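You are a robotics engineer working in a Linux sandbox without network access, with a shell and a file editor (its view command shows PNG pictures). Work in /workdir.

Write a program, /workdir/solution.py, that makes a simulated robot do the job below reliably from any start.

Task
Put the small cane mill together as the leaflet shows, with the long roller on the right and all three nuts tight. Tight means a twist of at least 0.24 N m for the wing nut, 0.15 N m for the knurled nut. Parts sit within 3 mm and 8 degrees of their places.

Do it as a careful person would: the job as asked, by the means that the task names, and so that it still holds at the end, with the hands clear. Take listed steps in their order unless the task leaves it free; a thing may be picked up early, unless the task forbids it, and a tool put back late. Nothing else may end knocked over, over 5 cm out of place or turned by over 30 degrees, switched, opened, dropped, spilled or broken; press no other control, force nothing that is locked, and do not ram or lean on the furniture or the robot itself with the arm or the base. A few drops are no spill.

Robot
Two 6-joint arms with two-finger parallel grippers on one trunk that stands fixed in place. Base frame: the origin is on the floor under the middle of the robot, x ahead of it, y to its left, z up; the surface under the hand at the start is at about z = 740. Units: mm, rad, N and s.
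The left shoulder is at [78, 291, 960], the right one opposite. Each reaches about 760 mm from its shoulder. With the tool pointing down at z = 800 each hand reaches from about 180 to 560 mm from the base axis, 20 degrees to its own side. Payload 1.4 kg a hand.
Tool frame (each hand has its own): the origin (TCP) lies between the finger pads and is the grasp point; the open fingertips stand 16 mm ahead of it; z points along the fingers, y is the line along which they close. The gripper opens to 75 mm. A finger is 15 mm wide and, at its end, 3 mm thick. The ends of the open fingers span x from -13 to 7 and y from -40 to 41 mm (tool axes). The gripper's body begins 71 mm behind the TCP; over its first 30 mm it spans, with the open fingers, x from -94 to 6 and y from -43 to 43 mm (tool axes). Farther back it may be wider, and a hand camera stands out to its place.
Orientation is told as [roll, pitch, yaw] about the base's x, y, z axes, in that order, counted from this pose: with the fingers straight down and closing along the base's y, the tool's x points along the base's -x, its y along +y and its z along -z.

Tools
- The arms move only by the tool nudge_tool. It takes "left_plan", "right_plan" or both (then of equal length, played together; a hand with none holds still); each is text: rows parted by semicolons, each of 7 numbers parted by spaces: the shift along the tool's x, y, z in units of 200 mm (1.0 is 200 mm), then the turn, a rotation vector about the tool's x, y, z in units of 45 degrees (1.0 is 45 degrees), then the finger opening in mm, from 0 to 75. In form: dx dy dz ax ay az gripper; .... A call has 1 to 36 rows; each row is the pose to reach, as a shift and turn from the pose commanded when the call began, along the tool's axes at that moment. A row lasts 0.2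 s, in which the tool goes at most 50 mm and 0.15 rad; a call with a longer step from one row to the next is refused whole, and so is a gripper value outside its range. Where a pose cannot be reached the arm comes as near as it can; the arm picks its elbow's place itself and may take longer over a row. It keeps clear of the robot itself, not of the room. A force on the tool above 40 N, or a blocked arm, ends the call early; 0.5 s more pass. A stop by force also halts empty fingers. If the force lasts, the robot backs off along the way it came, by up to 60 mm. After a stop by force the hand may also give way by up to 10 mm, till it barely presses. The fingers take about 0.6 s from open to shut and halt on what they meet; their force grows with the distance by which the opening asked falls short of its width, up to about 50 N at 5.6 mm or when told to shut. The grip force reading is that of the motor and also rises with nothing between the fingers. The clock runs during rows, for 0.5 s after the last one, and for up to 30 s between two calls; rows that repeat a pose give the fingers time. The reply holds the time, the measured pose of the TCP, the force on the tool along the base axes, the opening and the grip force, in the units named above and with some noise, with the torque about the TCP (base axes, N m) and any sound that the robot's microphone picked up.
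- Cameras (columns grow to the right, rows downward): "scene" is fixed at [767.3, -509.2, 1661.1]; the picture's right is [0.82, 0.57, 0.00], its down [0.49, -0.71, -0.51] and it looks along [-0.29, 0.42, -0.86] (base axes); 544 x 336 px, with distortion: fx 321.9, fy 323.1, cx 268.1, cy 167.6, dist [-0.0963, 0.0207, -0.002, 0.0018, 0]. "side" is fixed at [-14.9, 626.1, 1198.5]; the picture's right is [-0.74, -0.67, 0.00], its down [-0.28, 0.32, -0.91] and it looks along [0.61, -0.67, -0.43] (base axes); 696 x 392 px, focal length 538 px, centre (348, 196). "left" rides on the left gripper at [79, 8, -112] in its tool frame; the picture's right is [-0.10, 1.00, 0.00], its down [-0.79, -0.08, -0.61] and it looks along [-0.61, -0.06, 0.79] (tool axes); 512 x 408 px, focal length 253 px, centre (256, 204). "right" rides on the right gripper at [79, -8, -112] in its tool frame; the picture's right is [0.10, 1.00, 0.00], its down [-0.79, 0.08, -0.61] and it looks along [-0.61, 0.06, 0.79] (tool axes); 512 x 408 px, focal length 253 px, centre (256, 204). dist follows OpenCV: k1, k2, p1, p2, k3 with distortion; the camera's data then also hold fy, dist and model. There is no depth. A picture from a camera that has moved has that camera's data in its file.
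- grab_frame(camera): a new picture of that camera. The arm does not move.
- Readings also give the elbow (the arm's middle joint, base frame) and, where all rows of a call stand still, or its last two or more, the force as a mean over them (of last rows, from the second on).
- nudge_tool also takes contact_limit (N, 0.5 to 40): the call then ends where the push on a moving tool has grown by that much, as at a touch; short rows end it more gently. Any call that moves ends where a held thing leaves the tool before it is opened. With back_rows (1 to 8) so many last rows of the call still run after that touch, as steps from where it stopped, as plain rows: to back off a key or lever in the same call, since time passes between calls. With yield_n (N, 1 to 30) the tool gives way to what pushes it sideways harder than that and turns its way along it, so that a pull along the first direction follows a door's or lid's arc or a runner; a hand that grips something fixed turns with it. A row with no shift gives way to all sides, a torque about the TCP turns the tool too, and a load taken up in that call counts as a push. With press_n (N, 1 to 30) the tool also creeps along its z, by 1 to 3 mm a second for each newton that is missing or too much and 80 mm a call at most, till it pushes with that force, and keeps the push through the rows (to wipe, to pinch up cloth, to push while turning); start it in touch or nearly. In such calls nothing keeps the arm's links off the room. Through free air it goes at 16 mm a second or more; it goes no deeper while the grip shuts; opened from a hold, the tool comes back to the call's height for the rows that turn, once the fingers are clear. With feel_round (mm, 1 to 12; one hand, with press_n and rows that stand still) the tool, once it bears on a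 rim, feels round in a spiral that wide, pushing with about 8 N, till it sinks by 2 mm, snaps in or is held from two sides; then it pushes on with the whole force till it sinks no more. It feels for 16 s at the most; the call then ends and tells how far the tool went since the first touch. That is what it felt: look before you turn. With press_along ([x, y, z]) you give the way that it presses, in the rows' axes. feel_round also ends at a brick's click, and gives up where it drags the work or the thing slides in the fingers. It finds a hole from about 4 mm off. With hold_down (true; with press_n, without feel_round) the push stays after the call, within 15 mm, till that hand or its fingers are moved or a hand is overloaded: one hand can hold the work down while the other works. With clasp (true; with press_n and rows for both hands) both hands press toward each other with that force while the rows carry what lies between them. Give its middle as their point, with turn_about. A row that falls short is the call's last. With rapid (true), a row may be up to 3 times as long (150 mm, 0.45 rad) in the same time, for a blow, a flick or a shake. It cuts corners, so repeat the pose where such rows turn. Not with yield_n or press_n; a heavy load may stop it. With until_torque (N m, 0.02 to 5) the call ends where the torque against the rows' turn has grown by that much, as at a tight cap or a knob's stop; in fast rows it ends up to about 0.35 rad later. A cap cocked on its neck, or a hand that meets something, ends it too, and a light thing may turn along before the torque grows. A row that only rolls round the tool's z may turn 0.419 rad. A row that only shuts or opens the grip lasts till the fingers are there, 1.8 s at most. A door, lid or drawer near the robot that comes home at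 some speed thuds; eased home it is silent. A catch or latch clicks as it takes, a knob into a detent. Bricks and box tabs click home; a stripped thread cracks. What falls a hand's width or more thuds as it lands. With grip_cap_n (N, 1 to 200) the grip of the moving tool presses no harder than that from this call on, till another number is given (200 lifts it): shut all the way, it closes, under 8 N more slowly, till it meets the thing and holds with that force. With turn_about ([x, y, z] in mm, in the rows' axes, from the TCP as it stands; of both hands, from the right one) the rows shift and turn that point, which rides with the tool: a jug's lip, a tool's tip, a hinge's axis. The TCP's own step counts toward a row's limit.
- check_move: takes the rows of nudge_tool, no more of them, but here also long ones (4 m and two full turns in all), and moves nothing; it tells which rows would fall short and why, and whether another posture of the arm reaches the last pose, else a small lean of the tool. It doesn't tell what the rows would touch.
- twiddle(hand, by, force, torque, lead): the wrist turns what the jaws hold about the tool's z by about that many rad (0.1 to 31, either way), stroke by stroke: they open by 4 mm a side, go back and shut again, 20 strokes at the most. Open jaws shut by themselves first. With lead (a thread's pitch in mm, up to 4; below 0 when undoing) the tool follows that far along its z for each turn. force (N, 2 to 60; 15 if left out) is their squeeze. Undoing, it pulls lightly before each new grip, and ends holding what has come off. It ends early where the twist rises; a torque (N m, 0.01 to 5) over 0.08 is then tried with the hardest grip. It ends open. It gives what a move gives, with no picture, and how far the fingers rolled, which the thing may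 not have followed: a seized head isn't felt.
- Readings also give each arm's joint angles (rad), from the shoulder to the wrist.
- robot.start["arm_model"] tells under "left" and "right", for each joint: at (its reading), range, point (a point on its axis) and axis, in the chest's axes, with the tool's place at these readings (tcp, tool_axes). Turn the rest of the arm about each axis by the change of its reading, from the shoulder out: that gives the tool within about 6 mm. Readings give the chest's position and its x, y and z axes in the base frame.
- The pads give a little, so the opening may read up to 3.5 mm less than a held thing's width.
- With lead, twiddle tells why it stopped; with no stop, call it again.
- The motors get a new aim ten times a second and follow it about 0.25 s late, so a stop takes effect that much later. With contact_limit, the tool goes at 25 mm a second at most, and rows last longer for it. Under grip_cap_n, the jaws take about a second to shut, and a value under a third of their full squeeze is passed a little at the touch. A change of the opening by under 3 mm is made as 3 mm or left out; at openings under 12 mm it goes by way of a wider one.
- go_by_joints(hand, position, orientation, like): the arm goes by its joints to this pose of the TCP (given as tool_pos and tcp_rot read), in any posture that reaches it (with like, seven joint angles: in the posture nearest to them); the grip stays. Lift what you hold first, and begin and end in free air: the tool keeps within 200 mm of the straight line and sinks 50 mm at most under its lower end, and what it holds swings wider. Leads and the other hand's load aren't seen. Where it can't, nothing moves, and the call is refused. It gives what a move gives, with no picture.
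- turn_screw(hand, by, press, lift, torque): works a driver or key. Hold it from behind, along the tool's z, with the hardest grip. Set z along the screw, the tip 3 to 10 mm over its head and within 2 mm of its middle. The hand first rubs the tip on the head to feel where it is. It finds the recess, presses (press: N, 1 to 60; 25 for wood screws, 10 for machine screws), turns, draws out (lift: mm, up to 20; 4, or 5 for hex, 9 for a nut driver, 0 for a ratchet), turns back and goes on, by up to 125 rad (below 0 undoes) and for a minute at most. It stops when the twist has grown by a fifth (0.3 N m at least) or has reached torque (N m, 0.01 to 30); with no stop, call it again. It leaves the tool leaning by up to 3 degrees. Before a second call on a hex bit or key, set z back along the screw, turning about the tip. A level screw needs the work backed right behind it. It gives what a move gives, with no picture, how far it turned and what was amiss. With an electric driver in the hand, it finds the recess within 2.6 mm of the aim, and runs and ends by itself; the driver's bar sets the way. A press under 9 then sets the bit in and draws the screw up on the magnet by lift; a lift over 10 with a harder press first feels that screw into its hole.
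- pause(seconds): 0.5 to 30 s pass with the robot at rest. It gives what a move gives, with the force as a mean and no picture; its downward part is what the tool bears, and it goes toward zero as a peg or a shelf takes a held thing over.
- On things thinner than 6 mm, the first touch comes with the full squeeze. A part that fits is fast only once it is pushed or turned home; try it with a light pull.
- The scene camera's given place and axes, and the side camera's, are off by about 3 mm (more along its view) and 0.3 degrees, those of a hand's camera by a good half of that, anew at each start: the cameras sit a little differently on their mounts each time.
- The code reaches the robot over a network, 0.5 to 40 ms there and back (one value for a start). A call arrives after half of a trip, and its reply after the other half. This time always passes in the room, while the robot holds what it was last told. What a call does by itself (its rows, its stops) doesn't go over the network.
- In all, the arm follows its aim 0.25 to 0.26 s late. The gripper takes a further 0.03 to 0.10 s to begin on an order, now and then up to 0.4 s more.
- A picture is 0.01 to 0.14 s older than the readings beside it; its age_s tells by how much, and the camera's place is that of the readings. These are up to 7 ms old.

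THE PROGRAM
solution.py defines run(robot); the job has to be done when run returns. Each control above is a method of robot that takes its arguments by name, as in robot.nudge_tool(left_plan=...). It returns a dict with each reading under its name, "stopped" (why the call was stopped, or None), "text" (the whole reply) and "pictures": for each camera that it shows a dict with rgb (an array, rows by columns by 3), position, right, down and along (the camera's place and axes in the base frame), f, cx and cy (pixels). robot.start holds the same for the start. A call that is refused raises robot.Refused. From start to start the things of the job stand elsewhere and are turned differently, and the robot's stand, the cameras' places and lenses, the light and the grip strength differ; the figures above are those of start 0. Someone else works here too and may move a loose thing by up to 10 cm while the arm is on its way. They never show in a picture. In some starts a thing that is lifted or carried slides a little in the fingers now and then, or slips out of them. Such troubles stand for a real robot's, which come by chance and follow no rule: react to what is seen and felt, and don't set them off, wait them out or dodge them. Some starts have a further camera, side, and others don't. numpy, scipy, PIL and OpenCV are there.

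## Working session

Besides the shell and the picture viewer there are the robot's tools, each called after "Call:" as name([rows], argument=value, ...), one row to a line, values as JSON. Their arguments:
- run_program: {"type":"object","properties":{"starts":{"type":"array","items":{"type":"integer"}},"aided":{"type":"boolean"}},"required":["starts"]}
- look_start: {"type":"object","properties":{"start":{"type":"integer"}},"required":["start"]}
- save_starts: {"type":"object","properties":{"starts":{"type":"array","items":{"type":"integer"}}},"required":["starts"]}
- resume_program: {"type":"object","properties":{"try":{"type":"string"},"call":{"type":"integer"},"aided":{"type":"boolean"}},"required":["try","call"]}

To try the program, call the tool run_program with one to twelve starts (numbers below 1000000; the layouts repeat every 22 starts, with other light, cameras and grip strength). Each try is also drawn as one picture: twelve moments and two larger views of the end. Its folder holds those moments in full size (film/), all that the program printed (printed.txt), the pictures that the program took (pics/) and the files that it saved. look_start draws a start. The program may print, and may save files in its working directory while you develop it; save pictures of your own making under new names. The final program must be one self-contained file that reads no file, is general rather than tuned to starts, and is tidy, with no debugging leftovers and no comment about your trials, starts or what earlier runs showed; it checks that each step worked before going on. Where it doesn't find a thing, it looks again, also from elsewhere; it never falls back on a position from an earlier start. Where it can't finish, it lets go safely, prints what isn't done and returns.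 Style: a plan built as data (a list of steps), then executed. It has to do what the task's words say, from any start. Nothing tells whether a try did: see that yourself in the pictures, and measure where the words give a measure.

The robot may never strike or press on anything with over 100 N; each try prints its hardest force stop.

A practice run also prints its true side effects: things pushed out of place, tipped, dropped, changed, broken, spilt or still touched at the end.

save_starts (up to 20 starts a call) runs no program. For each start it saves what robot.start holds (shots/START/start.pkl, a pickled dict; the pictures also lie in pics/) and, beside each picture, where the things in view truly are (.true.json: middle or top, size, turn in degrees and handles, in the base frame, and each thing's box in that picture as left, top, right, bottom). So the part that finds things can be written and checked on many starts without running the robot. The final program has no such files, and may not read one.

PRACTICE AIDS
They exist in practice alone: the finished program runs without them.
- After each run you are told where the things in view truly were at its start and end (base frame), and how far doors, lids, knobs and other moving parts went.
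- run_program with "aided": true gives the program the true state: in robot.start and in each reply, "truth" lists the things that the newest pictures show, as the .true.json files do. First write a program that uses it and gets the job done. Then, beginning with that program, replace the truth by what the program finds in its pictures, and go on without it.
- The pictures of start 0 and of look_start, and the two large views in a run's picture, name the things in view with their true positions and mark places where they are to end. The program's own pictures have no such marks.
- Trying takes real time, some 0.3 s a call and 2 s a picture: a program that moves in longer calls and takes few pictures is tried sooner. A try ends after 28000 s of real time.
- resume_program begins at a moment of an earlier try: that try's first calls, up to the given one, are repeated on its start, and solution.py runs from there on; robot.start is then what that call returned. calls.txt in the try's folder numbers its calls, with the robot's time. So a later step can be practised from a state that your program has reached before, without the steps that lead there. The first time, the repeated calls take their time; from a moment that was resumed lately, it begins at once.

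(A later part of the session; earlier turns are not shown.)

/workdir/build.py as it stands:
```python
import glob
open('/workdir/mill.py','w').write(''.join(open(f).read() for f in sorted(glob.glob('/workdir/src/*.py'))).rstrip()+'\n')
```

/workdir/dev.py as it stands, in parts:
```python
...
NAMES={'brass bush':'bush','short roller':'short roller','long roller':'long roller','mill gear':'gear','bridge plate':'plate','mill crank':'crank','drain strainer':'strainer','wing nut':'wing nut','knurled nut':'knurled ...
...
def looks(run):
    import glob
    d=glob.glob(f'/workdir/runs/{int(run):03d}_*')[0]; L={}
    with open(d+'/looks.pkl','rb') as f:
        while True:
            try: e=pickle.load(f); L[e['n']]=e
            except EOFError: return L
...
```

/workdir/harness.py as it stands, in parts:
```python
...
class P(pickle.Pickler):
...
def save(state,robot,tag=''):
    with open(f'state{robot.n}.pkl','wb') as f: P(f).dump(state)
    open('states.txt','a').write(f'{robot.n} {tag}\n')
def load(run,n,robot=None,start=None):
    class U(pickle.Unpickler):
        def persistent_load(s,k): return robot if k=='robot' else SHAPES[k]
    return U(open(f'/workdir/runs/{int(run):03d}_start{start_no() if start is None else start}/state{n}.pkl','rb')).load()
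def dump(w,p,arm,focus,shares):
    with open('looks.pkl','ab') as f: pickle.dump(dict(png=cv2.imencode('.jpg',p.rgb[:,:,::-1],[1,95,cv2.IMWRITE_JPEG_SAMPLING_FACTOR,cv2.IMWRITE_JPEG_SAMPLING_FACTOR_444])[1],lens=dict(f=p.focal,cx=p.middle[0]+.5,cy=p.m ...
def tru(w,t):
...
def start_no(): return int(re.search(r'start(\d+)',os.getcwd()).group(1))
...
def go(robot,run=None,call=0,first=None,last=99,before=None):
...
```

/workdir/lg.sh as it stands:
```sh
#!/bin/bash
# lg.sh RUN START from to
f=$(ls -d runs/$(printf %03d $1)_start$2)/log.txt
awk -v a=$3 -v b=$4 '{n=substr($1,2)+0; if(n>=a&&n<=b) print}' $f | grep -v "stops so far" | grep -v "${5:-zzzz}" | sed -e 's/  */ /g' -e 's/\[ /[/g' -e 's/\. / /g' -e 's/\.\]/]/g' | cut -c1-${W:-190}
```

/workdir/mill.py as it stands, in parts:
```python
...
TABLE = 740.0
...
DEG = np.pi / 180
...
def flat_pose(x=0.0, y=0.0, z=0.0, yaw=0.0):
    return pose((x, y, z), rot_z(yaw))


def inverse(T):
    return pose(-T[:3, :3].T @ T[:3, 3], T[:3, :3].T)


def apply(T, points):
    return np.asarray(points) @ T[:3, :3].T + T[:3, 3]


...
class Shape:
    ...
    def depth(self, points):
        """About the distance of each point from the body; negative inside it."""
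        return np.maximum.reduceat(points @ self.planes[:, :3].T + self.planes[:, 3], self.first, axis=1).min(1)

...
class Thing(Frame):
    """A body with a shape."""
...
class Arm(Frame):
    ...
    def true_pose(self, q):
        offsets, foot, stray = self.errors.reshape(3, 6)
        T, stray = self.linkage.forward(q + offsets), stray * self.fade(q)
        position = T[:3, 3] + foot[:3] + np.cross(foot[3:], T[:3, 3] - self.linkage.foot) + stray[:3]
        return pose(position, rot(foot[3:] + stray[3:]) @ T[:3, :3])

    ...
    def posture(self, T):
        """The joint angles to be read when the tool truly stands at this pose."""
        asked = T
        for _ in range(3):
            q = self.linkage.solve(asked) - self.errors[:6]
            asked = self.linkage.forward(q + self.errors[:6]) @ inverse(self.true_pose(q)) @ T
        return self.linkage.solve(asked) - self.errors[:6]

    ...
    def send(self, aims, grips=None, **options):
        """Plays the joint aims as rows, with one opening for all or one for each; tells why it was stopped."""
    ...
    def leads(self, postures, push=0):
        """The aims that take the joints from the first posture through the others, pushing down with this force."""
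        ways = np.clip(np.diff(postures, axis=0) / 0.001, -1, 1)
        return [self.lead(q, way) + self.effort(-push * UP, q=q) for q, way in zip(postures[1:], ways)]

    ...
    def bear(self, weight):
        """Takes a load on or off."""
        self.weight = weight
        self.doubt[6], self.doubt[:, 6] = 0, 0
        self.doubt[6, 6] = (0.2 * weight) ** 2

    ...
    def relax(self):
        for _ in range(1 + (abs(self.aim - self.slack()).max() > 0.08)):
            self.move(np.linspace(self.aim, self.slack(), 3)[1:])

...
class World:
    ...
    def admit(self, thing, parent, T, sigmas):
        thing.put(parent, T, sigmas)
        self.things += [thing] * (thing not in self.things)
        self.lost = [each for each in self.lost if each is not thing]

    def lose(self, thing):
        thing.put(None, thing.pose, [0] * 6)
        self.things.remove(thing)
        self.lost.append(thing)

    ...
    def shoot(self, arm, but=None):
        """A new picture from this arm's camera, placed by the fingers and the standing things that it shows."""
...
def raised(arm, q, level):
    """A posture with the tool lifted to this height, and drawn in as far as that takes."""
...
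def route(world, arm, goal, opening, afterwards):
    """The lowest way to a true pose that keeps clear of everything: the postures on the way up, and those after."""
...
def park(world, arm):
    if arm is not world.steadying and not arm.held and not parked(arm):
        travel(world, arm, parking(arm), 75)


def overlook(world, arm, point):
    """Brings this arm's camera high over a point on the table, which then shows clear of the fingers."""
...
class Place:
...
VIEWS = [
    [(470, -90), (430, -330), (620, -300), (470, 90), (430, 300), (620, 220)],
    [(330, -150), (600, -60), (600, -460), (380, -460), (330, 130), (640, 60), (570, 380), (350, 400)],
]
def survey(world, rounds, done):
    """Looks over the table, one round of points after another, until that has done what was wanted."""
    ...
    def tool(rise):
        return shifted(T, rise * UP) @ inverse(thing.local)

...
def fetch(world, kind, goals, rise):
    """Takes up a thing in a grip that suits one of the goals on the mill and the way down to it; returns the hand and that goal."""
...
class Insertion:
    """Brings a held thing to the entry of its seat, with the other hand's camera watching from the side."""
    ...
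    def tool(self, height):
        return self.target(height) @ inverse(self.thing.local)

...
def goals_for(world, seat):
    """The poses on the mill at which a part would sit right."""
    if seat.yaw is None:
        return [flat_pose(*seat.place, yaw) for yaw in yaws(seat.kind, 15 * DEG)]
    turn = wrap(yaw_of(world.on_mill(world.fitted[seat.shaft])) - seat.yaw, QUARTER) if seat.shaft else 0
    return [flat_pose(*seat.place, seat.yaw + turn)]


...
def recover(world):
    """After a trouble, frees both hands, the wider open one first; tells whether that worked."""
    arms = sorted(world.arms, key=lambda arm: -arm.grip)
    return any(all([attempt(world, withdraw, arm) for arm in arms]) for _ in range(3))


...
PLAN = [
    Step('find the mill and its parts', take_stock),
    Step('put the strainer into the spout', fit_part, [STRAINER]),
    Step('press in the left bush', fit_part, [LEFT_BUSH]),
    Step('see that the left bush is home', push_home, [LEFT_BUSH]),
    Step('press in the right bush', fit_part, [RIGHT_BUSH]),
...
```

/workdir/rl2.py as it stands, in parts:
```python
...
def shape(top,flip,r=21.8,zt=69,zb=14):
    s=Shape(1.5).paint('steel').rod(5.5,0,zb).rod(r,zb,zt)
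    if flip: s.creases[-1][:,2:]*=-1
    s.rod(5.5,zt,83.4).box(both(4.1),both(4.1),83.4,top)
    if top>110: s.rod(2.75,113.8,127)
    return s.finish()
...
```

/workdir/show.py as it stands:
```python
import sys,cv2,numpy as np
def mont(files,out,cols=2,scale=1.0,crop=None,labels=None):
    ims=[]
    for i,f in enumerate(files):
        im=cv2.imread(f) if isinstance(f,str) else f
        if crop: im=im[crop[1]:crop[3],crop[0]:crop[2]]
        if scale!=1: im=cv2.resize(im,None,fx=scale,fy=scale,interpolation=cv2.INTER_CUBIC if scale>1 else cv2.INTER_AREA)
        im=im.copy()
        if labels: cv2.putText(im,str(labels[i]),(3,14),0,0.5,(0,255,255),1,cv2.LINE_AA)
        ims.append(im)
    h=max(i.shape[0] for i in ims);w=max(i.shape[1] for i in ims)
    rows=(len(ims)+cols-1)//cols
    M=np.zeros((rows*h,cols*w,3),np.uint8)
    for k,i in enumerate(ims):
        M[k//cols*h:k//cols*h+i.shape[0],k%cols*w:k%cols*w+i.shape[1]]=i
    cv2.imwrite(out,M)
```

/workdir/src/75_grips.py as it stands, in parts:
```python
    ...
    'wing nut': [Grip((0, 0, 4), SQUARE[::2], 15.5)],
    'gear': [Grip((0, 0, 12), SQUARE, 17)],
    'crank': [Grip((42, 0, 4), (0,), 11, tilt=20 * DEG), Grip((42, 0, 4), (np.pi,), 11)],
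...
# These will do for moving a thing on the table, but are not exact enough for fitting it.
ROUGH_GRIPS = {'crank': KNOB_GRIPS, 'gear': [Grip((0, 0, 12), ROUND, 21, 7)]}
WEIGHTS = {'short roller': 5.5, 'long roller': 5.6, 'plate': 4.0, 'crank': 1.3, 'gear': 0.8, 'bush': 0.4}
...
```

```bash
cd /workdir && ./lg.sh 53 17 680 760 "glide\|travel" | cut -c1-150 | grep "TAKE\|set_grip\|TROUBLE\|STOP\|look" | head -50; cat ov.py | head -40; python3 ov.py 53 17 608 667 -c
```

```text
#680 1363s look r gear OK 0.45/260 mill 0.69 [134 -92 -0.3] lean 0.4 yaw 88 | err [4.4 1.8 -0 ] tilt 0 yaw -92.0
#682 1366s look r gear OK 0.45/260 mill 0.68 [133.9 -92.2 -0.2] lean 0.4 yaw 88 | err [4.4 1.6 0.1] tilt 0 yaw -92.0
#684 1370s look r gear OK 0.44/260 mill 0.71 [133.9 -92.3 -0.1] lean 0.3 yaw 88 | err [4.3 1.5 0.2] tilt 0 yaw -92.0
#685 1371s set_grip r 0.0 moved [0.1 1.1 -0.1] F [-3.7 -0.6 -0.1] open 35.0
#685 1371s TROUBLE the fingers shut to 35 mm on the gear @ grasp < take < fetch < fit_part
#691 1388s look r gear uns OK 0.53/260 mill 0.68 [133.6 -93.4 -0.1] lean 0.4 yaw 88 | err [4.1 1.3 0.2] tilt 0 yaw -92.0
#691 1388s TAKE gear right cost 2.6 at [672 -141 740] head 43 tilt 45 goal [440 -240 740]
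#694 1391s look r gear OK 0.46/260 mill 0.62 [133.5 -93.4 0 ] lean 0.4 yaw 88 | err [4 1.3 0.3] tilt 0 yaw -92.0
#697 1395s look r gear OK 0.46/260 mill 0.66 [133.7 -93 -0.3] lean 0.3 yaw 88 | err [4.2 1.7 0.1] tilt 0 yaw -92.0
#699 1399s look r gear OK 0.43/260 mill 0.67 [133.7 -93 -0.2] lean 0.2 yaw 88 | err [4.1 1.7 0.1] tilt 0 yaw -93.0
#700 1400s set_grip r 0.0 moved [0.1 -0 0.1] F [9.2 0.8 0.4] open 35.0
#700 1400s TROUBLE the fingers shut to 35 mm on the gear @ grasp < take < fetch < fit_part
#706 1416s look r gear uns OK 0.53/260 mill 0.72 [133.1 -93.4 -0.2] lean 0.4 yaw 87 | err [4.5 0.2 0.1] tilt 0 yaw -93.0
#706 1416s TAKE gear right cost 2.5 at [672 -141 740] head 42 tilt 45 goal [440 -240 740]
#709 1420s look r gear OK 0.49/260 mill 0.68 [132.9 -92.8 -0.3] lean 0.3 yaw 87 | err [4.4 0.8 0 ] tilt 0 yaw -93.0
#712 1424s look r gear OK 0.47/260 mill 0.65 [132.9 -92.7 -0.3] lean 0.3 yaw 87 | err [4.4 1 -0 ] tilt 0 yaw -93.0
#714 1428s look r gear OK 0.42/260 mill 0.65 [132.9 -92.7 -0.3] lean 0.2 yaw 87 | err [4.4 0.9 0 ] tilt 0 yaw -93.0
#715 1429s set_grip r 0.0 moved [0.5 -0.1 0.2] F [-7.9 -1.2 -0.3] open 35.0
#715 1429s TROUBLE the fingers shut to 35 mm on the gear @ grasp < take < fetch < fit_part
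#721 1445s look r gear uns OK 0.53/260 mill 0.72 [132.5 -93.1 -0.3] lean 0.7 yaw 88 | err [4 0.5 0 ] tilt 0 yaw -92.0
#721 1445s TAKE gear right cost 2.5 at [671 -141 740] head 43 tilt 45 goal [440 -240 740]
#724 1448s look r gear OK 0.47/260 mill 0.65 [132.4 -92.8 -0.3] lean 0.5 yaw 88 | err [3.9 0.8 0 ] tilt 0 yaw -92.0
#727 1453s look r gear OK 0.45/260 mill 0.64 [132.5 -92.7 -0.3] lean 0.4 yaw 88 | err [4 0.9 0 ] tilt 0 yaw -92.0
#729 1456s look r gear OK 0.45/260 mill 0.68 [132.5 -92.7 -0.3] lean 0.3 yaw 88 | err [4 0.9 0.1] tilt 0 yaw -92.0
#730 1458s set_grip r 0.0 moved [1.1 0.8 1.4] F [2 0.5 -0.8] open 23.1
#731 1458s look r gear OK 0.43/260 mill 0.67 [132.5 -93 -0.1] lean 0.3 yaw 88 | err [3 1.6 0.2] tilt 0 yaw -92.0
#734 1463s look r gear uns OK 0.48/260 mill 0.69 [129.8 -94.8 40.5] lean 1.0 yaw 88 | err [3.4 -0.3 1.8] tilt 1 yaw -92.0
#737 1471s look r gear uns OK 0.45/260 mill 0.41 [-105.2 -187.9 22.6] lean 1.0 yaw 61 | err [3.5 1.3 2.2] tilt 1 yaw -119.0
#742 1480s look r gear uns OK 0.51/260 mill 0.37 [-99 -192.4 -0.3] lean 0.7 yaw 60 | err [4.6 0.8 0.2] tilt 0 yaw -121.0
#742 1480s TAKE gear right cost 1.0 at [440 -240 740] head -30 tilt 35 goal [539 -72 870]
#745 1485s look r gear OK 0.49/260 mill 0.44 [-100 -192.3 -0.3] lean 0.7 yaw 60 | err [3.7 0.9 0.3] tilt 0 yaw -121.0
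#748 1490s look r gear OK 0.46/260 mill 0.40 [-99.8 -192.2 -0.4] lean 0.7 yaw 60 | err [3.9 1 0.1] tilt 0 yaw -120.0
#750 1493s look r gear OK 0.48/260 mill 0.36 [-99.9 -192.2 -0.4] lean 0.8 yaw 60 | err [3.8 1 0.2] tilt 0 yaw -120.0
#752 1496s look r gear OK 0.50/260 mill 0.38 [-99.9 -192.2 -0.4] lean 0.8 yaw 60 | err [3.8 1 0.2] tilt 0 yaw -120.0
#753 1498s set_grip r 0.0 moved [0 -0.3 0.1] F [0.1 0.9 0.1] open 16.1
#754 1498s look r gear OK 0.46/260 mill 0.39 [-99.9 -192.1 -0.4] lean 0.9 yaw 60 | err [3.8 1.1 0.2] tilt 0 yaw -120.0
#756 1501s look r gear uns OK 0.48/260 mill 0.44 [-102.2 -192.9 33.7] lean 0.9 yaw 60 | err [4.5 1.3 0.3] tilt 0 yaw -120.0
#759 1508s look r gear uns OK 0.48/260 mill 0.44 [-1.7 -28.4 194.4] lean 1.1 yaw 135 | err [3.9 2.9 0.9] tilt 0 yaw -45.0
# python3 ov.py RUN n1 n2 ... [-s scale] [-b halfbox] : overlays round the focus thing
from dev import *
import glob,json,argparse
ap=argparse.ArgumentParser(); ap.add_argument('run'); ap.add_argument('start'); ap.add_argument('ns',nargs='*',type=int); ap.add_argument('-s',type=float,default=3); ap.add_argument('-b',type=int,default=60); ap.add_argument('-c',type=int,default=3); ap.add_argument('-r',action='store_true'); A=ap.parse_args()
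d=f'runs/{int(A.run):03d}_start{A.start}'; L={}
with open(d+'/looks.pkl','rb') as f:
    while True:
        try: e=pickle.load(f); L[e['n']]=e
        except EOFError: break
if not A.ns: print(' '.join('%d%s'%(n,e['side'][0]) for n,e in L.items())); sys.exit()
class C: pass
ims=[];labs=[]
for n in A.ns:
    n=min(L,key=lambda m:abs(m-n)); e=L[n]; c=C(); c.pose=e['cam']
    p=Picture(dict(rgb=cv2.imdecode(e['png'],1)[:,:,::-1],**e['lens']),c); s=A.s
    im=cv2.resize((255*(p.rgb[:,:,::-1]/255.)**.6).astype(np.uint8),None,fx=s,fy=s,interpolation=cv2.INTER_CUBIC)
    for i,(k,T) in enumerate([] if A.r else e['things']+e['hands'][:2]+e['hands'][3:6]):
        if k in('palm','camera'): continue
        f=Fitter(p,SHAPES[k],[(SHAPES[a],b) for a,b in e['things']+e['hands'] if b is not T]); f.MOST=700 if k=='mill' else 260
        for x in (p.project(apply(T,f.visible(T)[0]))[0]+.5)*s-.5: cv2.circle(im,(int(x[0]*16),int(x[1]*16)),int(min(14,6*s)),(255,0,255),-1,cv2.LINE_AA,4)
    if e['focus'] and A.b:
        k,T=e['focus'][0]; u=p.project(apply(T,SHAPES[k].centre))[0]; u=np.clip(u,A.b,p.size-A.b); im=im[int((u[1]-A.b)*s):int((u[1]+A.b)*s),int((u[0]-A.b)*s):int((u[0]+A.b)*s)]
    ims.append(np.ascontiguousarray(im[::-1,::-1])); labs.append('%d%s %s'%(n,e['side'][0],[x and round(float(x),2) for x in e['shares']]))
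mont(ims,'v/a.png',min(A.c,len(ims)),labels=labs)usage: ov.py [-h] [-s S] [-b B] [-c C] [-r] run start [ns ...]
ov.py: error: argument -c: expected one argument
```

```bash
cd /workdir && python3 ov.py 53 17 608 667 729 -c 3 -s 4 -b 60 -r
```

```text
(no output)
```

View /workdir/v/a.png

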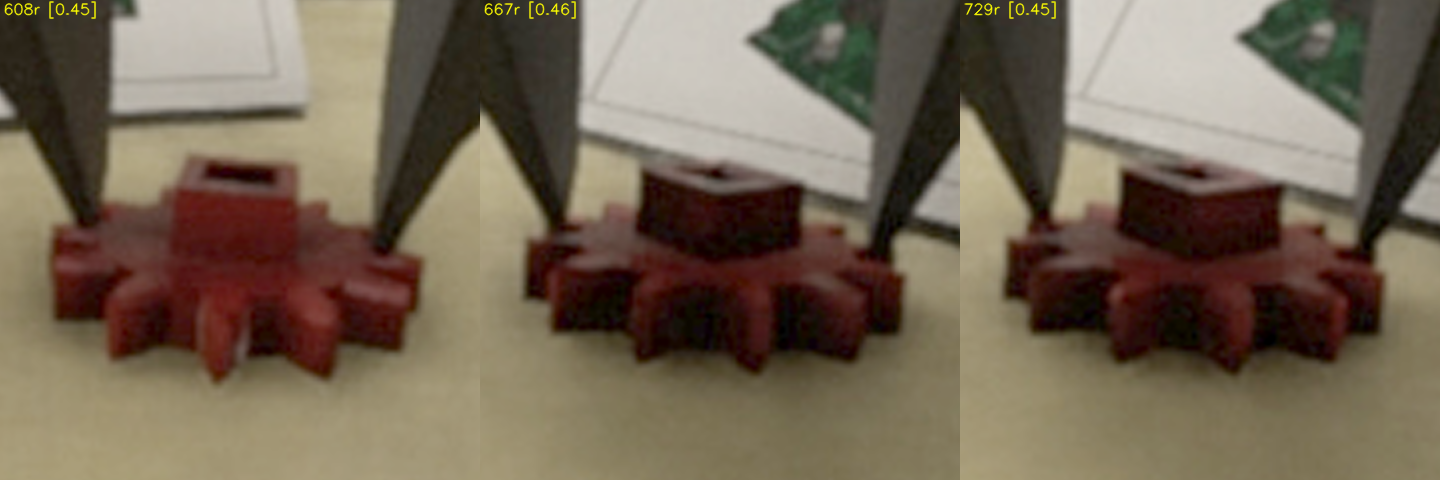

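```bash
cd /workdir && sed -i "s/'gear': \[Grip((0, 0, 12), SQUARE, 17)\]/'gear': [Grip((0, 0, 14), SQUARE, 17)]/; s/'gear': \[Grip((0, 0, 12), ROUND, 21, 7)\]/'gear': [Grip((0, 0, 14), ROUND, 21, 7)]/" src/75_grips.py && grep -n "'gear'" src/75_grips.py; grep -l "left the tool" runs/*/calls.txt runs/*/log.txt runs/*/printed.txt 2>/dev/null | tr '\n' ' '; echo; for f in $(grep -l "left the tool" runs/*/log.txt); do echo "== $f"; grep -B6 "left the tool" $f | grep "TAKE\|left the tool\|lift\|set_grip\|travel" | cut -c1-150 | tail -5; done
```

```text
14:    'gear': [Grip((0, 0, 14), SQUARE, 17)],
20:ROUGH_GRIPS = {'crank': KNOB_GRIPS, 'gear': [Grip((0, 0, 14), ROUND, 21, 7)]}
21:WEIGHTS = {'short roller': 5.5, 'long roller': 5.6, 'plate': 4.0, 'crank': 1.3, 'gear': 0.8, 'bush': 0.4}
runs/029_start2/log.txt runs/029_start3/log.txt runs/029_start4/log.txt runs/029_start5/log.txt runs/029_start7/log.txt runs/042_start9/log.txt runs/051_start10/log.txt runs/051_start12/log.txt runs/051_start13/log.txt runs/053_start14/log.txt runs/053_start15/log.txt runs/053_start16/log.txt runs/053_start17/log.txt runs/029_start3/printed.txt runs/029_start5/printed.txt runs/029_start7/printed.txt runs/053_start14/printed.txt runs/053_start16/printed.txt 
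== runs/029_start2/log.txt
#424 733s set_grip l 0.0 moved [-2.   3.1 -0.2] F [ 5.4 -3.6  3.4] open 14.0
#425 736s STOPPED stopped in row 10 (left hand): the held thing left the tool; the commanded pose is now the measured one
#425 736s key stopped in row 10 (left hand) the held thing left the tool; the commanded pose is now the measured one
== runs/029_start3/log.txt
#667 1122s STOPPED stopped in row 4 (left hand): the held thing left the tool; the commanded pose is now the measured one
#667 1122s key stopped in row 4 (left hand) the held thing left the tool; the commanded pose is now the measured one
#719 1210s set_grip l 0.0 moved [-3.2  2.9  0. ] F [-0.9  0.1  1.5] open 34.5
#720 1212s STOPPED stopped in row 4 (left hand): the held thing left the tool; the commanded pose is now the measured one
#720 1212s key stopped in row 4 (left hand) the held thing left the tool; the commanded pose is now the measured one
== runs/029_start4/log.txt
#485 875s set_grip l 0.0 moved [-1.8  2.8 -0.2] F [ 4.1 -2.9  0.8] open 33.1
#486 877s STOPPED stopped in row 5 (left hand): the held thing left the tool; the commanded pose is now the measured one
#486 877s key stopped in row 5 (left hand) the held thing left the tool; the commanded pose is now the measured one
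== runs/029_start5/log.txt
#486 901s STOPPED stopped in row 2 (right hand): the held thing left the tool; the commanded pose is now the measured one
#486 901s key stopped in row 2 (right hand) the held thing left the tool; the commanded pose is now the measured one
#487 902s TROUBLE the right arm was stopped: stopped in row 2 (right hand): the held thing left the tool; the commanded pose is now the measured one @
== runs/029_start7/log.txt
#307 497s set_grip l 0.0 moved [-0.1  0.5 -0.2] F [ 2.6 -0.6  0.2] open 7.9
#309 501s STOPPED stopped in row 13 (left hand): the held thing left the tool; the commanded pose is now the measured one
#309 501s key stopped in row 13 (left hand) the held thing left the tool; the commanded pose is now the measured one
#310 502s TROUBLE the left arm was stopped: stopped in row 13 (left hand): the held thing left the tool; the commanded pose is now the measured one @ 
== runs/042_start9/log.txt
#471 911s STOPPED stopped in row 2 (left hand): the held thing left the tool; the commanded pose is now the measured one
#471 911s key stopped in row 2 (left hand) the held thing left the tool; the commanded pose is now the measured one
== runs/051_start10/log.txt
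#514 947s STOPPED stopped in row 2 (right hand): the held thing left the tool; the commanded pose is now the measured one
#514 947s key stopped in row 2 (right hand) the held thing left the tool; the commanded pose is now the measured one
== runs/051_start12/log.txt
#790 1598s key stopped in row 4 (right hand) the held thing left the tool; the commanded pose is now the measured one
#813 1628s STOPPED stopped in row 2 (right hand): the held thing left the tool; the commanded pose is now the measured one
#813 1628s key stopped in row 2 (right hand) the held thing left the tool; the commanded pose is now the measured one
#852 1690s STOPPED stopped in row 2 (right hand): the held thing left the tool; the commanded pose is now the measured one
#852 1690s key stopped in row 2 (right hand) the held thing left the tool; the commanded pose is now the measured one
== runs/051_start13/log.txt
#832 1567s key stopped in row 2 (right hand) the held thing left the tool; the commanded pose is now the measured one
#834 1569s STOPPED stopped in row 2 (right hand): the held thing left the tool; the commanded pose is now the measured one
#834 1569s key stopped in row 2 (right hand) the held thing left the tool; the commanded pose is now the measured one
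#841 1584s STOPPED stopped in row 8 (right hand): the held thing left the tool; the commanded pose is now the measured one
#841 1584s key stopped in row 8 (right hand) the held thing left the tool; the commanded pose is now the measured one
== runs/053_start14/log.txt
#339 534s set_grip r 0.0 moved [0.9 1.8 1.7] F [-1.3 -0.5 -0.9] open 31.6
#342 539s lift r 35.0 moved [-2.  -4.  35.3] F [ 1.7  1.7 -5.9] open 31.6
#345 543s STOPPED stopped in row 5 (right hand): the held thing left the tool; the commanded pose is now the measured one
#347 544s TROUBLE the right arm was stopped: stopped in row 5 (right hand): the held thing left the tool; the commanded pose is now the measured one @
#468 741s STOPPED stopped in row 6 (left hand): the held thing left the tool; the commanded pose is now the measured one
== runs/053_start15/log.txt
#374 598s STOPPED stopped in row 18 (left hand): the held thing left the tool; the commanded pose is now the measured one
== runs/053_start16/log.txt
#137 209s set_grip l 0.0 moved [ 0.1 -0.   0.1] F [ 2.1 -1.8 -0.6] open 24.1
#139 212s lift l 35.0 moved [-1.9  0.2 33.8] F [ 1.  -0.6 -1.2] open 24.1
#142 216s STOPPED stopped in row 7 (left hand): the held thing left the tool; the commanded pose is now the measured one
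#144 217s TROUBLE the left arm was stopped: stopped in row 7 (left hand): the held thing left the tool; the commanded pose is now the measured one @ m
== runs/053_start17/log.txt
#609 1246s set_grip r 0.0 moved [ 0.2 -0.7  0.3] F [-0.8  0.4  0.2] open 35.0
#610 1246s STOPPED stopped in row 1 (right hand): the held thing left the tool; the commanded pose is now the measured one
```

```bash
cd /workdir && ls runs | awk -F_ '{a[$1]=a[$1]" "$2} END{for(k in a) print k, a[k]}' | sort | tail -28 | sed 's/start//g'; head -5 runs/054_start18/calls.txt | cut -c1-200; cat dev.py | head -40
```

```text
027  0
028  0 1
029  0 1 2 3 4 5 6 7
030  5
031  5
032  0
033  0
034  2 3 4
035  0
036  0
037  0
038  5
039  5
040  5
041  0
042  11 19 8 9
043  8
044  8
045  8
046  8
047  8
048  8
049  8
050  8
051  10 12 13 14
052  0 12 13 14 15 16 17 18 20 21 3 9
053  14 15 16 17
054  18 20
1 1.2 s go_by_joints
2 2.1 s go_by_joints
3 2.4 s check_move
4 6.3 s nudge_tool
5 6.4 s grab_frame
import os; os.environ['OPENBLAS_NUM_THREADS']='1'
import sys,pickle,time,copy; sys.path.insert(0,'/workdir')
import mill
from mill import *
from show import mont
np.set_printoptions(precision=2,suppress=True,linewidth=220)
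NAMES={'brass bush':'bush','short roller':'short roller','long roller':'long roller','mill gear':'gear','bridge plate':'plate','mill crank':'crank','drain strainer':'strainer','wing nut':'wing nut','knurled nut':'knurled nut','bridge rest':'rest','drilled block':'block'}
def true_pose(t):
    k=NAMES.get(t['name']); T=flat_pose(*t['centre'][:2],t['foot_top_z'][0],t['yaw']*DEG)
    return k,(T@pose([-52,0,0]) if k=='crank' else T)
def overlay(w,pic,scale=2,things=None,box=None):
    im=cv2.resize((255*(pic.rgb[:,:,::-1]/255.)**.6).astype(np.uint8),None,fx=scale,fy=scale,interpolation=cv2.INTER_CUBIC)
    for t in things or w.things+pic.camera.parent.fingers:
        f=w.fitter(pic,t.shape,t); f.MOST=900; P=f.visible(t.pose)[0]
        for p in (pic.project(apply(t.pose,P))[0]+.5)*scale-.5: cv2.circle(im,(int(p[0]*16),int(p[1]*16)),int(min(16,5*scale)),(255,0,255),-1,cv2.LINE_AA,4)
    im=np.ascontiguousarray(im[::-1,::-1])
    return im if box is None else im[int(box[1]*scale):int(box[3]*scale),int(box[0]*scale):int(box[2]*scale)]
class Fake:
    def __init__(s,start): s.start=start
def replay(w,e):
    a=getattr(w,e['side']); a.q,a.aim,a.opening=e['q'],e['aim'],e['opening']
    for f,s in zip(a.fingers,(-.5,.5)): f.local=pose((0,s*a.opening,0))
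    a.catch_up(); return a,Picture(e['pic'],a.camera)
def truth_of(k):
    import json,glob
    return [true_pose(t) for t in json.load(open(f'/workdir/shots/{k%22}/pics/000_scene.true.json'))['things'] if t['name'] in NAMES]
def looks(run):
    import glob
    d=glob.glob(f'/workdir/runs/{int(run):03d}_*')[0]; L={}
    with open(d+'/looks.pkl','rb') as f:
        while True:
            try: e=pickle.load(f); L[e['n']]=e
            except EOFError: return L
class Cam: pass
def pic_of(e):
    c=Cam(); c.pose=e['cam']; return Picture(dict(rgb=cv2.imdecode(e['png'],1)[:,:,::-1],**e['lens']),c)
def screens(e,T): return [(SHAPES[a],b) for a,b in e['things']+e['hands'] if abs(b-T).max()>1e-6]
def draw(p,items,scr,s=4,centre=None,b=40,col=(255,0,255)):
    im=cv2.resize((255*(p.rgb[:,:,::-1]/255.)**.6).astype(np.uint8),None,fx=s,fy=s,interpolation=cv2.INTER_CUBIC)
    for k,T in items:
```

```bash
cd /workdir && for x in "29 3 655 669" "29 5 478 488" "29 7 305 312" "53 14 338 348" "53 15 366 378" "53 16 136 145"; do echo "== $x"; W=135 ./lg.sh $x "key\|glide" | grep -v "^#[0-9]* [0-9]*s miss" | tail -9; done
```

```text
== 29 3 655 669
#660 1110s travel l [526 34 932] miss [3 1 -2] cpu 0.2 sim 2
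#661 1110s look l wing nut uns OK 0.58/205 mill 0.66 [-0 85.4 136.7] lean 0.1 yaw -26 | err [-1.5 3.9 1.5] tilt 0 yaw -27.0
#663 1115s ease l miss [1 -1.2 0.2] [-0.1 0.1 -0 ] trail [2 -15 20 -20 -3 -8] w 0.0 q3 0.72
#664 1115s look l wing nut uns OK 0.48/218 mill 0.60 [-0 85.4 136.7] lean 0.1 yaw -28 | err [-1.5 3.9 1.5] tilt 0 yaw -27.0
#665 1118s ease l miss [4.4 -2.3 5.7] [-0.5 -0.9 -0.2] trail [3 -17 20 -20 -3 -6] w 0.0 q3 0.71
#666 1120s set_grip l 0.0 moved [-2.6 3.7 0.7] F [-2.8 1.9 -0.7] open 31.0
#667 1122s STOPPED stopped in row 4 (left hand): the held thing left the tool; the commanded pose is now the measured one
#668 1122s drag l moved [-15 5.8 -0.7] turn -19 F [-0.5 0.1 1 ] M [-0.36 -0.29 -0.17] open 7.5
#669 1124s drag l moved [0.1 2 0.3] turn -7 F [9 -7.7 3.7] M [-0.22 -0.16 -0.11] open 6.5
== 29 5 478 488
#478 881s ===== 10 tighten the right wing nut
#479 887s travel l [300 380 1020] miss [2 -1 -1] cpu 0.2 sim 6
#480 892s travel r [524 -137 932] miss [-5 -2 -13] cpu 0.3 sim 5
#481 892s look r wing nut uns OK 0.52/208 mill 0.57 [-0.3 -85.1 136.4] lean 0.3 yaw -164 | err [-10.2 4.3 0.9] tilt 0 yaw 15.0
#483 897s ease r miss [0.9 -0.7 -3.3] [-0.5 0.1 -0.1] trail [3 -19 11 -17 1 -2] w 0.0 q3 1.10
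#484 897s look r wing nut uns OK 0.59/210 mill 0.61 [-0.3 -85.2 136.3] lean 0.4 yaw -163 | err [-10.2 4.2 0.7] tilt 0 yaw 15.0
#485 900s ease r miss [-1.7 0.3 -2.7] [-0.1 0.4 0.3] trail [3 -20 9 -18 2 1] w 0.0 q3 1.11
#486 901s STOPPED stopped in row 2 (right hand): the held thing left the tool; the commanded pose is now the measured one
#487 902s TROUBLE the right arm was stopped: stopped in row 2 (right hand): the held thing left the tool; the commanded pose is now the
== 29 7 305 312
#305 496s ease l miss [0.4 -0.9 1.3] [0.1 -0.1 0.1] trail [-5 -4 10 -13 -2 -3] w 0.0 q3 1.29
#306 496s look l short roller OK 0.58/260 mill 0.00 [96.3 255.7 8.3] lean 1.8 yaw 105 | err [-1.9 4.2 0.8] tilt 0 yaw -75.0
#307 497s set_grip l 0.0 moved [-0.1 0.5 -0.2] F [2.6 -0.6 0.2] open 7.9
#308 497s look l short roller OK 0.53/250 mill 0.00 [96.3 255.6 8.3] lean 1.8 yaw 105 | err [-1.8 5.1 0.8] tilt 0 yaw -74.0
#309 501s STOPPED stopped in row 13 (left hand): the held thing left the tool; the commanded pose is now the measured one
#312 504s set_grip l 18.0 moved [0 -0 0.1] F [0.5 -0.2 0.1] open 18.0
== 53 14 338 348
#338 532s look r plate OK 0.71/260 mill 0.68 [-143.9 177.3 3.5] lean 2.3 yaw 59 | err [-4.3 -3.2 4 ] tilt 3 yaw -121.0
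#339 534s set_grip r 0.0 moved [0.9 1.8 1.7] F [-1.3 -0.5 -0.9] open 31.6
#340 534s look r plate OK 0.66/260 mill 0.71 [-142.9 177.8 4.3] lean 1.4 yaw 59 | err [-4.3 -2.7 1.8] tilt 1 yaw -121.0
#342 539s lift r 35.0 moved [-2 -4 35.3] F [1.7 1.7 -5.9] open 31.6
#343 539s look r plate uns OK 0.68/260 mill 0.67 [-148 174.1 42 ] lean 2.2 yaw 59 | err [-6.3 -3.3 5.5] tilt 2 yaw -121.0
#345 543s STOPPED stopped in row 5 (right hand): the held thing left the tool; the commanded pose is now the measured one
#347 544s TROUBLE the right arm was stopped: stopped in row 5 (right hand): the held thing left the tool; the commanded pose is now the
== 53 15 366 378
#366 576s ease l miss [-0.3 -0.2 1.7] [-0.1 -0.3 0.1] trail [-2 4 -10 -0 2 1] w 0.0 q3 0.88
#367 576s look l wing nut uns OK 0.44/184 mill 0.63 [0.3 85.4 136.8] lean 0.6 yaw 28 | err [3 1 1.4] tilt 0 yaw 30.0
#369 582s drag l moved [7.1 11.9 -0.1] turn -109 F [-15.1 3.1 0 ] M [0.02 0.08 0.13] open 15.2
#372 592s ease l miss [0.5 -1.8 2.2] [-0 -0.3 -0.2] trail [-3 3 -6 -2 1 1] w 0.0 q3 0.86
#374 598s STOPPED stopped in row 18 (left hand): the held thing left the tool; the commanded pose is now the measured one
#376 600s drag l moved [7.1 13.4 -7.9] turn -110 F [-2.4 1.2 -0.5] M [0.01 -0.11 -0.03] open 16.3
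#378 602s look l wing nut uns OK 0.46/193 mill 0.60 [0.3 85.5 135.6] lean 0.7 yaw 117 | err [3 1 1.2] tilt 0 yaw 117.0
== 53 16 136 145
#136 207s look l bush OK 0.80/182 mill 0.59 [-16 185.8 -0.4] lean 0.4 yaw -1 | err [-2.6 1.6 -0.1] tilt 0 yaw -102.0
#137 209s set_grip l 0.0 moved [0.1 -0 0.1] F [2.1 -1.8 -0.6] open 24.1
#138 209s look l bush OK 0.76/156 mill 0.59 [-16.1 185.9 -0.3] lean 0.4 yaw -1 | err [-3.5 1.6 -0 ] tilt 0 yaw -105.0
#139 212s lift l 35.0 moved [-1.9 0.2 33.8] F [1 -0.6 -1.2] open 24.1
#140 212s look l bush uns OK 0.68/154 mill 0.55 [-17.5 186.6 34.2] lean 0.8 yaw -1 | err [-2.7 2.4 0.5] tilt 0 yaw -105.0
#142 216s STOPPED stopped in row 7 (left hand): the held thing left the tool; the commanded pose is now the measured one
#144 217s TROUBLE the left arm was stopped: stopped in row 7 (left hand): the held thing left the tool; the commanded pose is now the m
```

```bash
cd /workdir && python3 - <<'E'
import pickle,json
L={}
with open('runs/053_start16/looks.pkl','rb') as f:
    while True:
        try: e=pickle.load(f); L[e['n']]=e
        except EOFError: break
ks=[k for k in L if k>143][:3]
for k in ks:
    for t in L[k]['truth']:
        if 'bush' in t['name']: print(k,t)
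print([t['name'] for t in json.load(open('shots/16/pics/000_scene.true.json'))['things']])
E
cat plan1.py | head -40; cat cyc.py | head -40
```

```text
150 {'name': 'brass bush', 'centre': [535.0, -27.0, 791.0], 'size': [25.0, 25.0, 20.0], 'yaw': -92.0, 'tilt': 0, 'foot_top_z': [781.0, 801.0]}
150 {'name': 'brass bush', 'centre': [538.0, 119.0, 750.0], 'size': [25.0, 25.0, 20.0], 'yaw': -142.0, 'tilt': 180, 'foot_top_z': [740.0, 760.0]}
156 {'name': 'brass bush', 'centre': [535.0, -27.0, 791.0], 'size': [25.0, 25.0, 20.0], 'yaw': -92.0, 'tilt': 0, 'foot_top_z': [781.0, 801.0]}
156 {'name': 'brass bush', 'centre': [538.0, 119.0, 750.0], 'size': [25.0, 25.0, 20.0], 'yaw': -142.0, 'tilt': 180, 'foot_top_z': [740.0, 760.0]}
159 {'name': 'brass bush', 'centre': [535.0, -27.0, 791.0], 'size': [25.0, 25.0, 20.0], 'yaw': -92.0, 'tilt': 0, 'foot_top_z': [781.0, 801.0]}
159 {'name': 'brass bush', 'centre': [538.0, 119.0, 750.0], 'size': [25.0, 25.0, 20.0], 'yaw': -142.0, 'tilt': 180, 'foot_top_z': [740.0, 760.0]}
['brass bush', 'short roller', 'mill gear', 'brass bush', 'long roller', 'mill gear', 'bridge plate', 'mill crank', 'drain strainer', 'wing nut', 'wing nut', 'knurled nut', 'bridge rest']
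from dev import *
M=pickle.load(open('mills.pkl','rb'))
def ht(T): return round(heading_of(T)/DEG),round(np.arccos(-T[2,2])/DEG)
FULL=os.environ.get('FULL')
def mk(k):
    w=World(Fake(pickle.load(open(f'shots/{k}/start.pkl','rb'))),[])
    w.admit(w.mill,None,M[k%22],[0]*6)
    for n,T in truth_of(k): w.admit(getattr(w,n) if n in('rest','block') else Thing(w.belief,n),None,T,standing())
    return w,w.mill
if __name__=='__main__':
  for k in [int(a) for a in sys.argv[1:]] or range(22):
    w,m=mk(k); out=[]; t0=time.time()
    for st in PLAN:
        if st.action is tighten:
            seat=st.details[0]
            try: s=plan_sweep(w,seat,[a for a in w.arms if a is not w.steadying]); out.append('%s %d..%d/%d'%(s.arm.side[0],s.first/DEG,s.last/DEG,s.tilt/DEG))
            except Trouble: out.append('XX')
            w.fitted[seat].local[2,3]=seat.tight
        if st.action is hold_crank:
            def g(w,t,c): 
                T=tool_on(t,c); c.arm.q=c.arm.aim=c.arm.posture(T); out.append('hold %s %.0f %s'%(c.arm.side[0],c.cost,ht(T))); c.arm.glide=lambda *a:0
            mill.grasp=g
            try: hold_crank(w,*st.details)
            except Trouble: out.append('holdXX')
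        if st.action is not fit_part: continue
        seat=st.details[0]; kind=seat.kind; goals=goals_for(w,seat)
        def pl(t): return Place(w,t,[upright(t.pose)],GRIPS[kind]),Place(w,t,[m.pose@g for g in goals],GRIPS[kind],2,seat.rim+28-seat.place[2])
        c,t=min(((plan_carry(*pl(t)),t) for t in w.loose(kind)),key=lambda x:x[0].cost); s=''
        if c.cost>8 and 'roller' not in kind:
            t1=time.time(); leg=plan_relay(w,t,pl(t)[1],c.cost-4); s='(%.0f>%s %.0fs)'%(c.cost,leg and '%s%.0f'%(leg.arm.side[0],leg.cost),time.time()-t1)
            if leg: t.put(None,upright(leg.goal),[0]*6); c=plan_carry(*pl(t))
        if FULL or s or c.cost>3.5: out.append(kind[:2]+s+(':X' if not c.arm else ':%s%.0f %d,%d/%d'%(c.arm.side[0],c.cost,ht(t.pose@c.tool)[0],*ht(c.goal@c.tool))))
        t.put(m,goals[0],[0]*6); w.fitted[seat]=t
    print(k,'%.0fs'%(time.time()-t0),'|'.join(out),flush=True)
from harness import *
import harness
def T(robot,side='right'):
    r=robot.grab_frame(camera=side)
    x=[t for t in r['truth'] if t['name']=='short roller']; b=[t for t in r['truth'] if t['name']=='brass bush' and abs(t['centre'][1]+26)<5]
    return (x and '%s t%d'%([int(v) for v in x[0]['centre']],x[0]['tilt']))or'-', (b and 'b%d/%d/%d'%(b[0]['centre'][2],b[0]['tilt'],b[0]['yaw']))or'-', bool(x and x[0]['tilt']<8)
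def cycles(robot,mode,N,seed,tilt=1.0):
    n=int(open('/workdir/runs/045_start8/states.txt').read().split()[0])
    harness.R=robot=Spy(robot,181); w,_=load(45,n,robot); w.robot=robot; arm=w.left; thing=arm.held; t0=time.time()
    seat=w.mill.pose@flat_pose(0,24,47,yaw_of(w.on_mill(thing))); rg=np.random.default_rng(seed)
    thing.local=thing.local@pose((0,0,-4)); low=seat@inverse(thing.local); arm.bear(0); arm.aim=arm.slack(); arm.grip=26; arm.read(robot.start); hs=[0]; ups=[0]
    for k in range(N):
        arm.glide(low,3); arm.set_grip(0); z0=arm.position[2]
        if abs(arm.opening-8)>.8 or np.linalg.norm(arm.position-low[:3,3])>6: 
            t=T(robot); print('odd at',k,arm.opening,t)
            if not t[2]: break
            arm.release(20); arm.ease(low); continue
        arm.bear(5.2)
        P=seat@pose(np.r_[rg.normal(0,.6,2),0],rot(tilt*DEG*rot_z(rg.uniform(0,6.3))[0]))@inverse(thing.local); P[2,3]=z0
        at=lambda h: shifted(P,h*UP)
        h=0
        while arm.position[2]-z0<2.5 and h<12: arm.drag([at(h),at(h+1.5),at(h+3)]); h+=3
        up=arm.position[2]-z0; ups.append(up); stop=None
        if mode=='gentle' or up>7: stop=arm.drag([at(h) for h in np.linspace(up,-1 if mode!='drop' else 3,int(up/1.2)+3)])
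        if mode=='press': arm.press(12,thing.position)
        hs.append(arm.position[2]-z0)
        if stop or arm.opening<7: print('EVENT held at',k,stop,arm.opening,T(robot)); break
        arm.bear(0); arm.release(20)
        if k%25==24: print(k,*T(robot)[:2],end=' | ')
    print('heights',np.percentile(hs,[5,25,50,75,95]).round(1),'ups',np.percentile(ups,[5,50,95,100]).round(1),'last',np.round(ups[-2:],1),np.round(hs[-2:],1),'real',round(time.time()-t0))
```

View /workdir/start0/pics/000_scene.png

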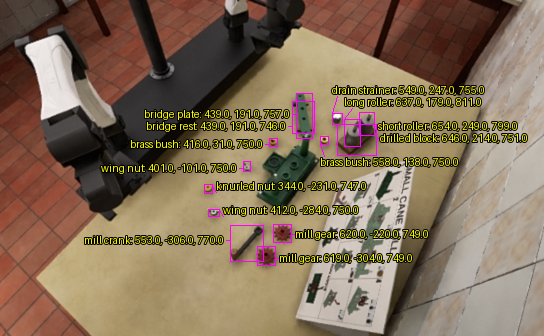

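```bash
cd /workdir && python3 build.py && cat > probe5.py <<'E'
from harness import *
import harness
def run(robot):
    w=go(robot,last=0); robot=w.robot; rg=np.random.default_rng(start_no())
    for st in PLAN:
        if st.action is not fit_part: continue
        seat=st.details[0]._replace(shaft=None); w.tried=[]
        try:
            arm,goal=fetch(w,seat.kind,goals_for(w,seat),max(40,seat.rim+10-seat.place[2])); t=arm.held
            I=Insertion(w,arm,seat,goal); low=I.tool(seat.rim+10)
            up,on=route(w,arm,arm.true_pose(raised(arm,arm.posture(low),low[2,3]+16)),None,())
            qs=up+on; far=[i for i,q in enumerate(qs) if abs(w.mill.shape.depth(apply(inverse(w.mill.pose),arm.true_pose(q)[:3,3]*[1,1,0]+[0,0,760])[None]))[0]>25+t.shape.girth/2]
            k=int(rg.integers(min(3,len(far)-1),max(min(3,len(far)-1)+1,min(10,len(far))))) if far else 1
            qs=qs[:k+4]; P=(arm.true_pose(qs[min(k+1,len(qs)-1)])@t.local)[:3,3]
            arm.send(arm.leads([arm.q,*qs]),[0]*k+[arm.width+5]*(len(qs)-k))
            w.lose(t); arm.held=None; arm.bear(0); arm.relax(); w.lost.remove(t)
            overlook(w,arm,np.r_[P[:2],TABLE]); robot.pause(seconds=2); w.shoot(arm)
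            c=[x for x in robot.truth if NAMES.get(x['name'])==t.kind]; x=c and min(c,key=lambda x:np.linalg.norm(np.array(x['centre'][:2])-P[:2]))
            print(t.kind,'h%.0f'%(P[2]-TABLE),x and ('d%.0f'%np.linalg.norm(np.array(x['centre'][:2])-P[:2]),'t%d'%x['tilt'],[int(z-TABLE) for z in x['foot_top_z']],robot.n))
            if x:
                o=Thing(w.belief,t.kind) if 0 else t; w.admit(o,None,flat_pose(*x['centre'][:2],TABLE,x['yaw']*DEG)@flat_pose(-t.shape.centre[0]),[0]*6); o.kind='x'+o.kind
        except (Trouble,robot.Refused,TypeError) as e:
            print(seat.kind,'T',e); recover(w)
    survey(w,VIEWS[:1],lambda:True)
    for a in w.arms: park(w,a)
    for t in w.things: t.kind=t.kind.lstrip('x')
    save((w,1),robot,'dropped')
E
sed -i "s/things=\[(t.kind,t.pose) for t in w.things\]/things=[(t.kind,t.pose) for t in w.things if t.kind[0]!='x']/" harness.py
cat > solution.py <<'E'
import sys; sys.path.insert(0,'/workdir')
from probe5 import run
E
```

```text
(no output)
```

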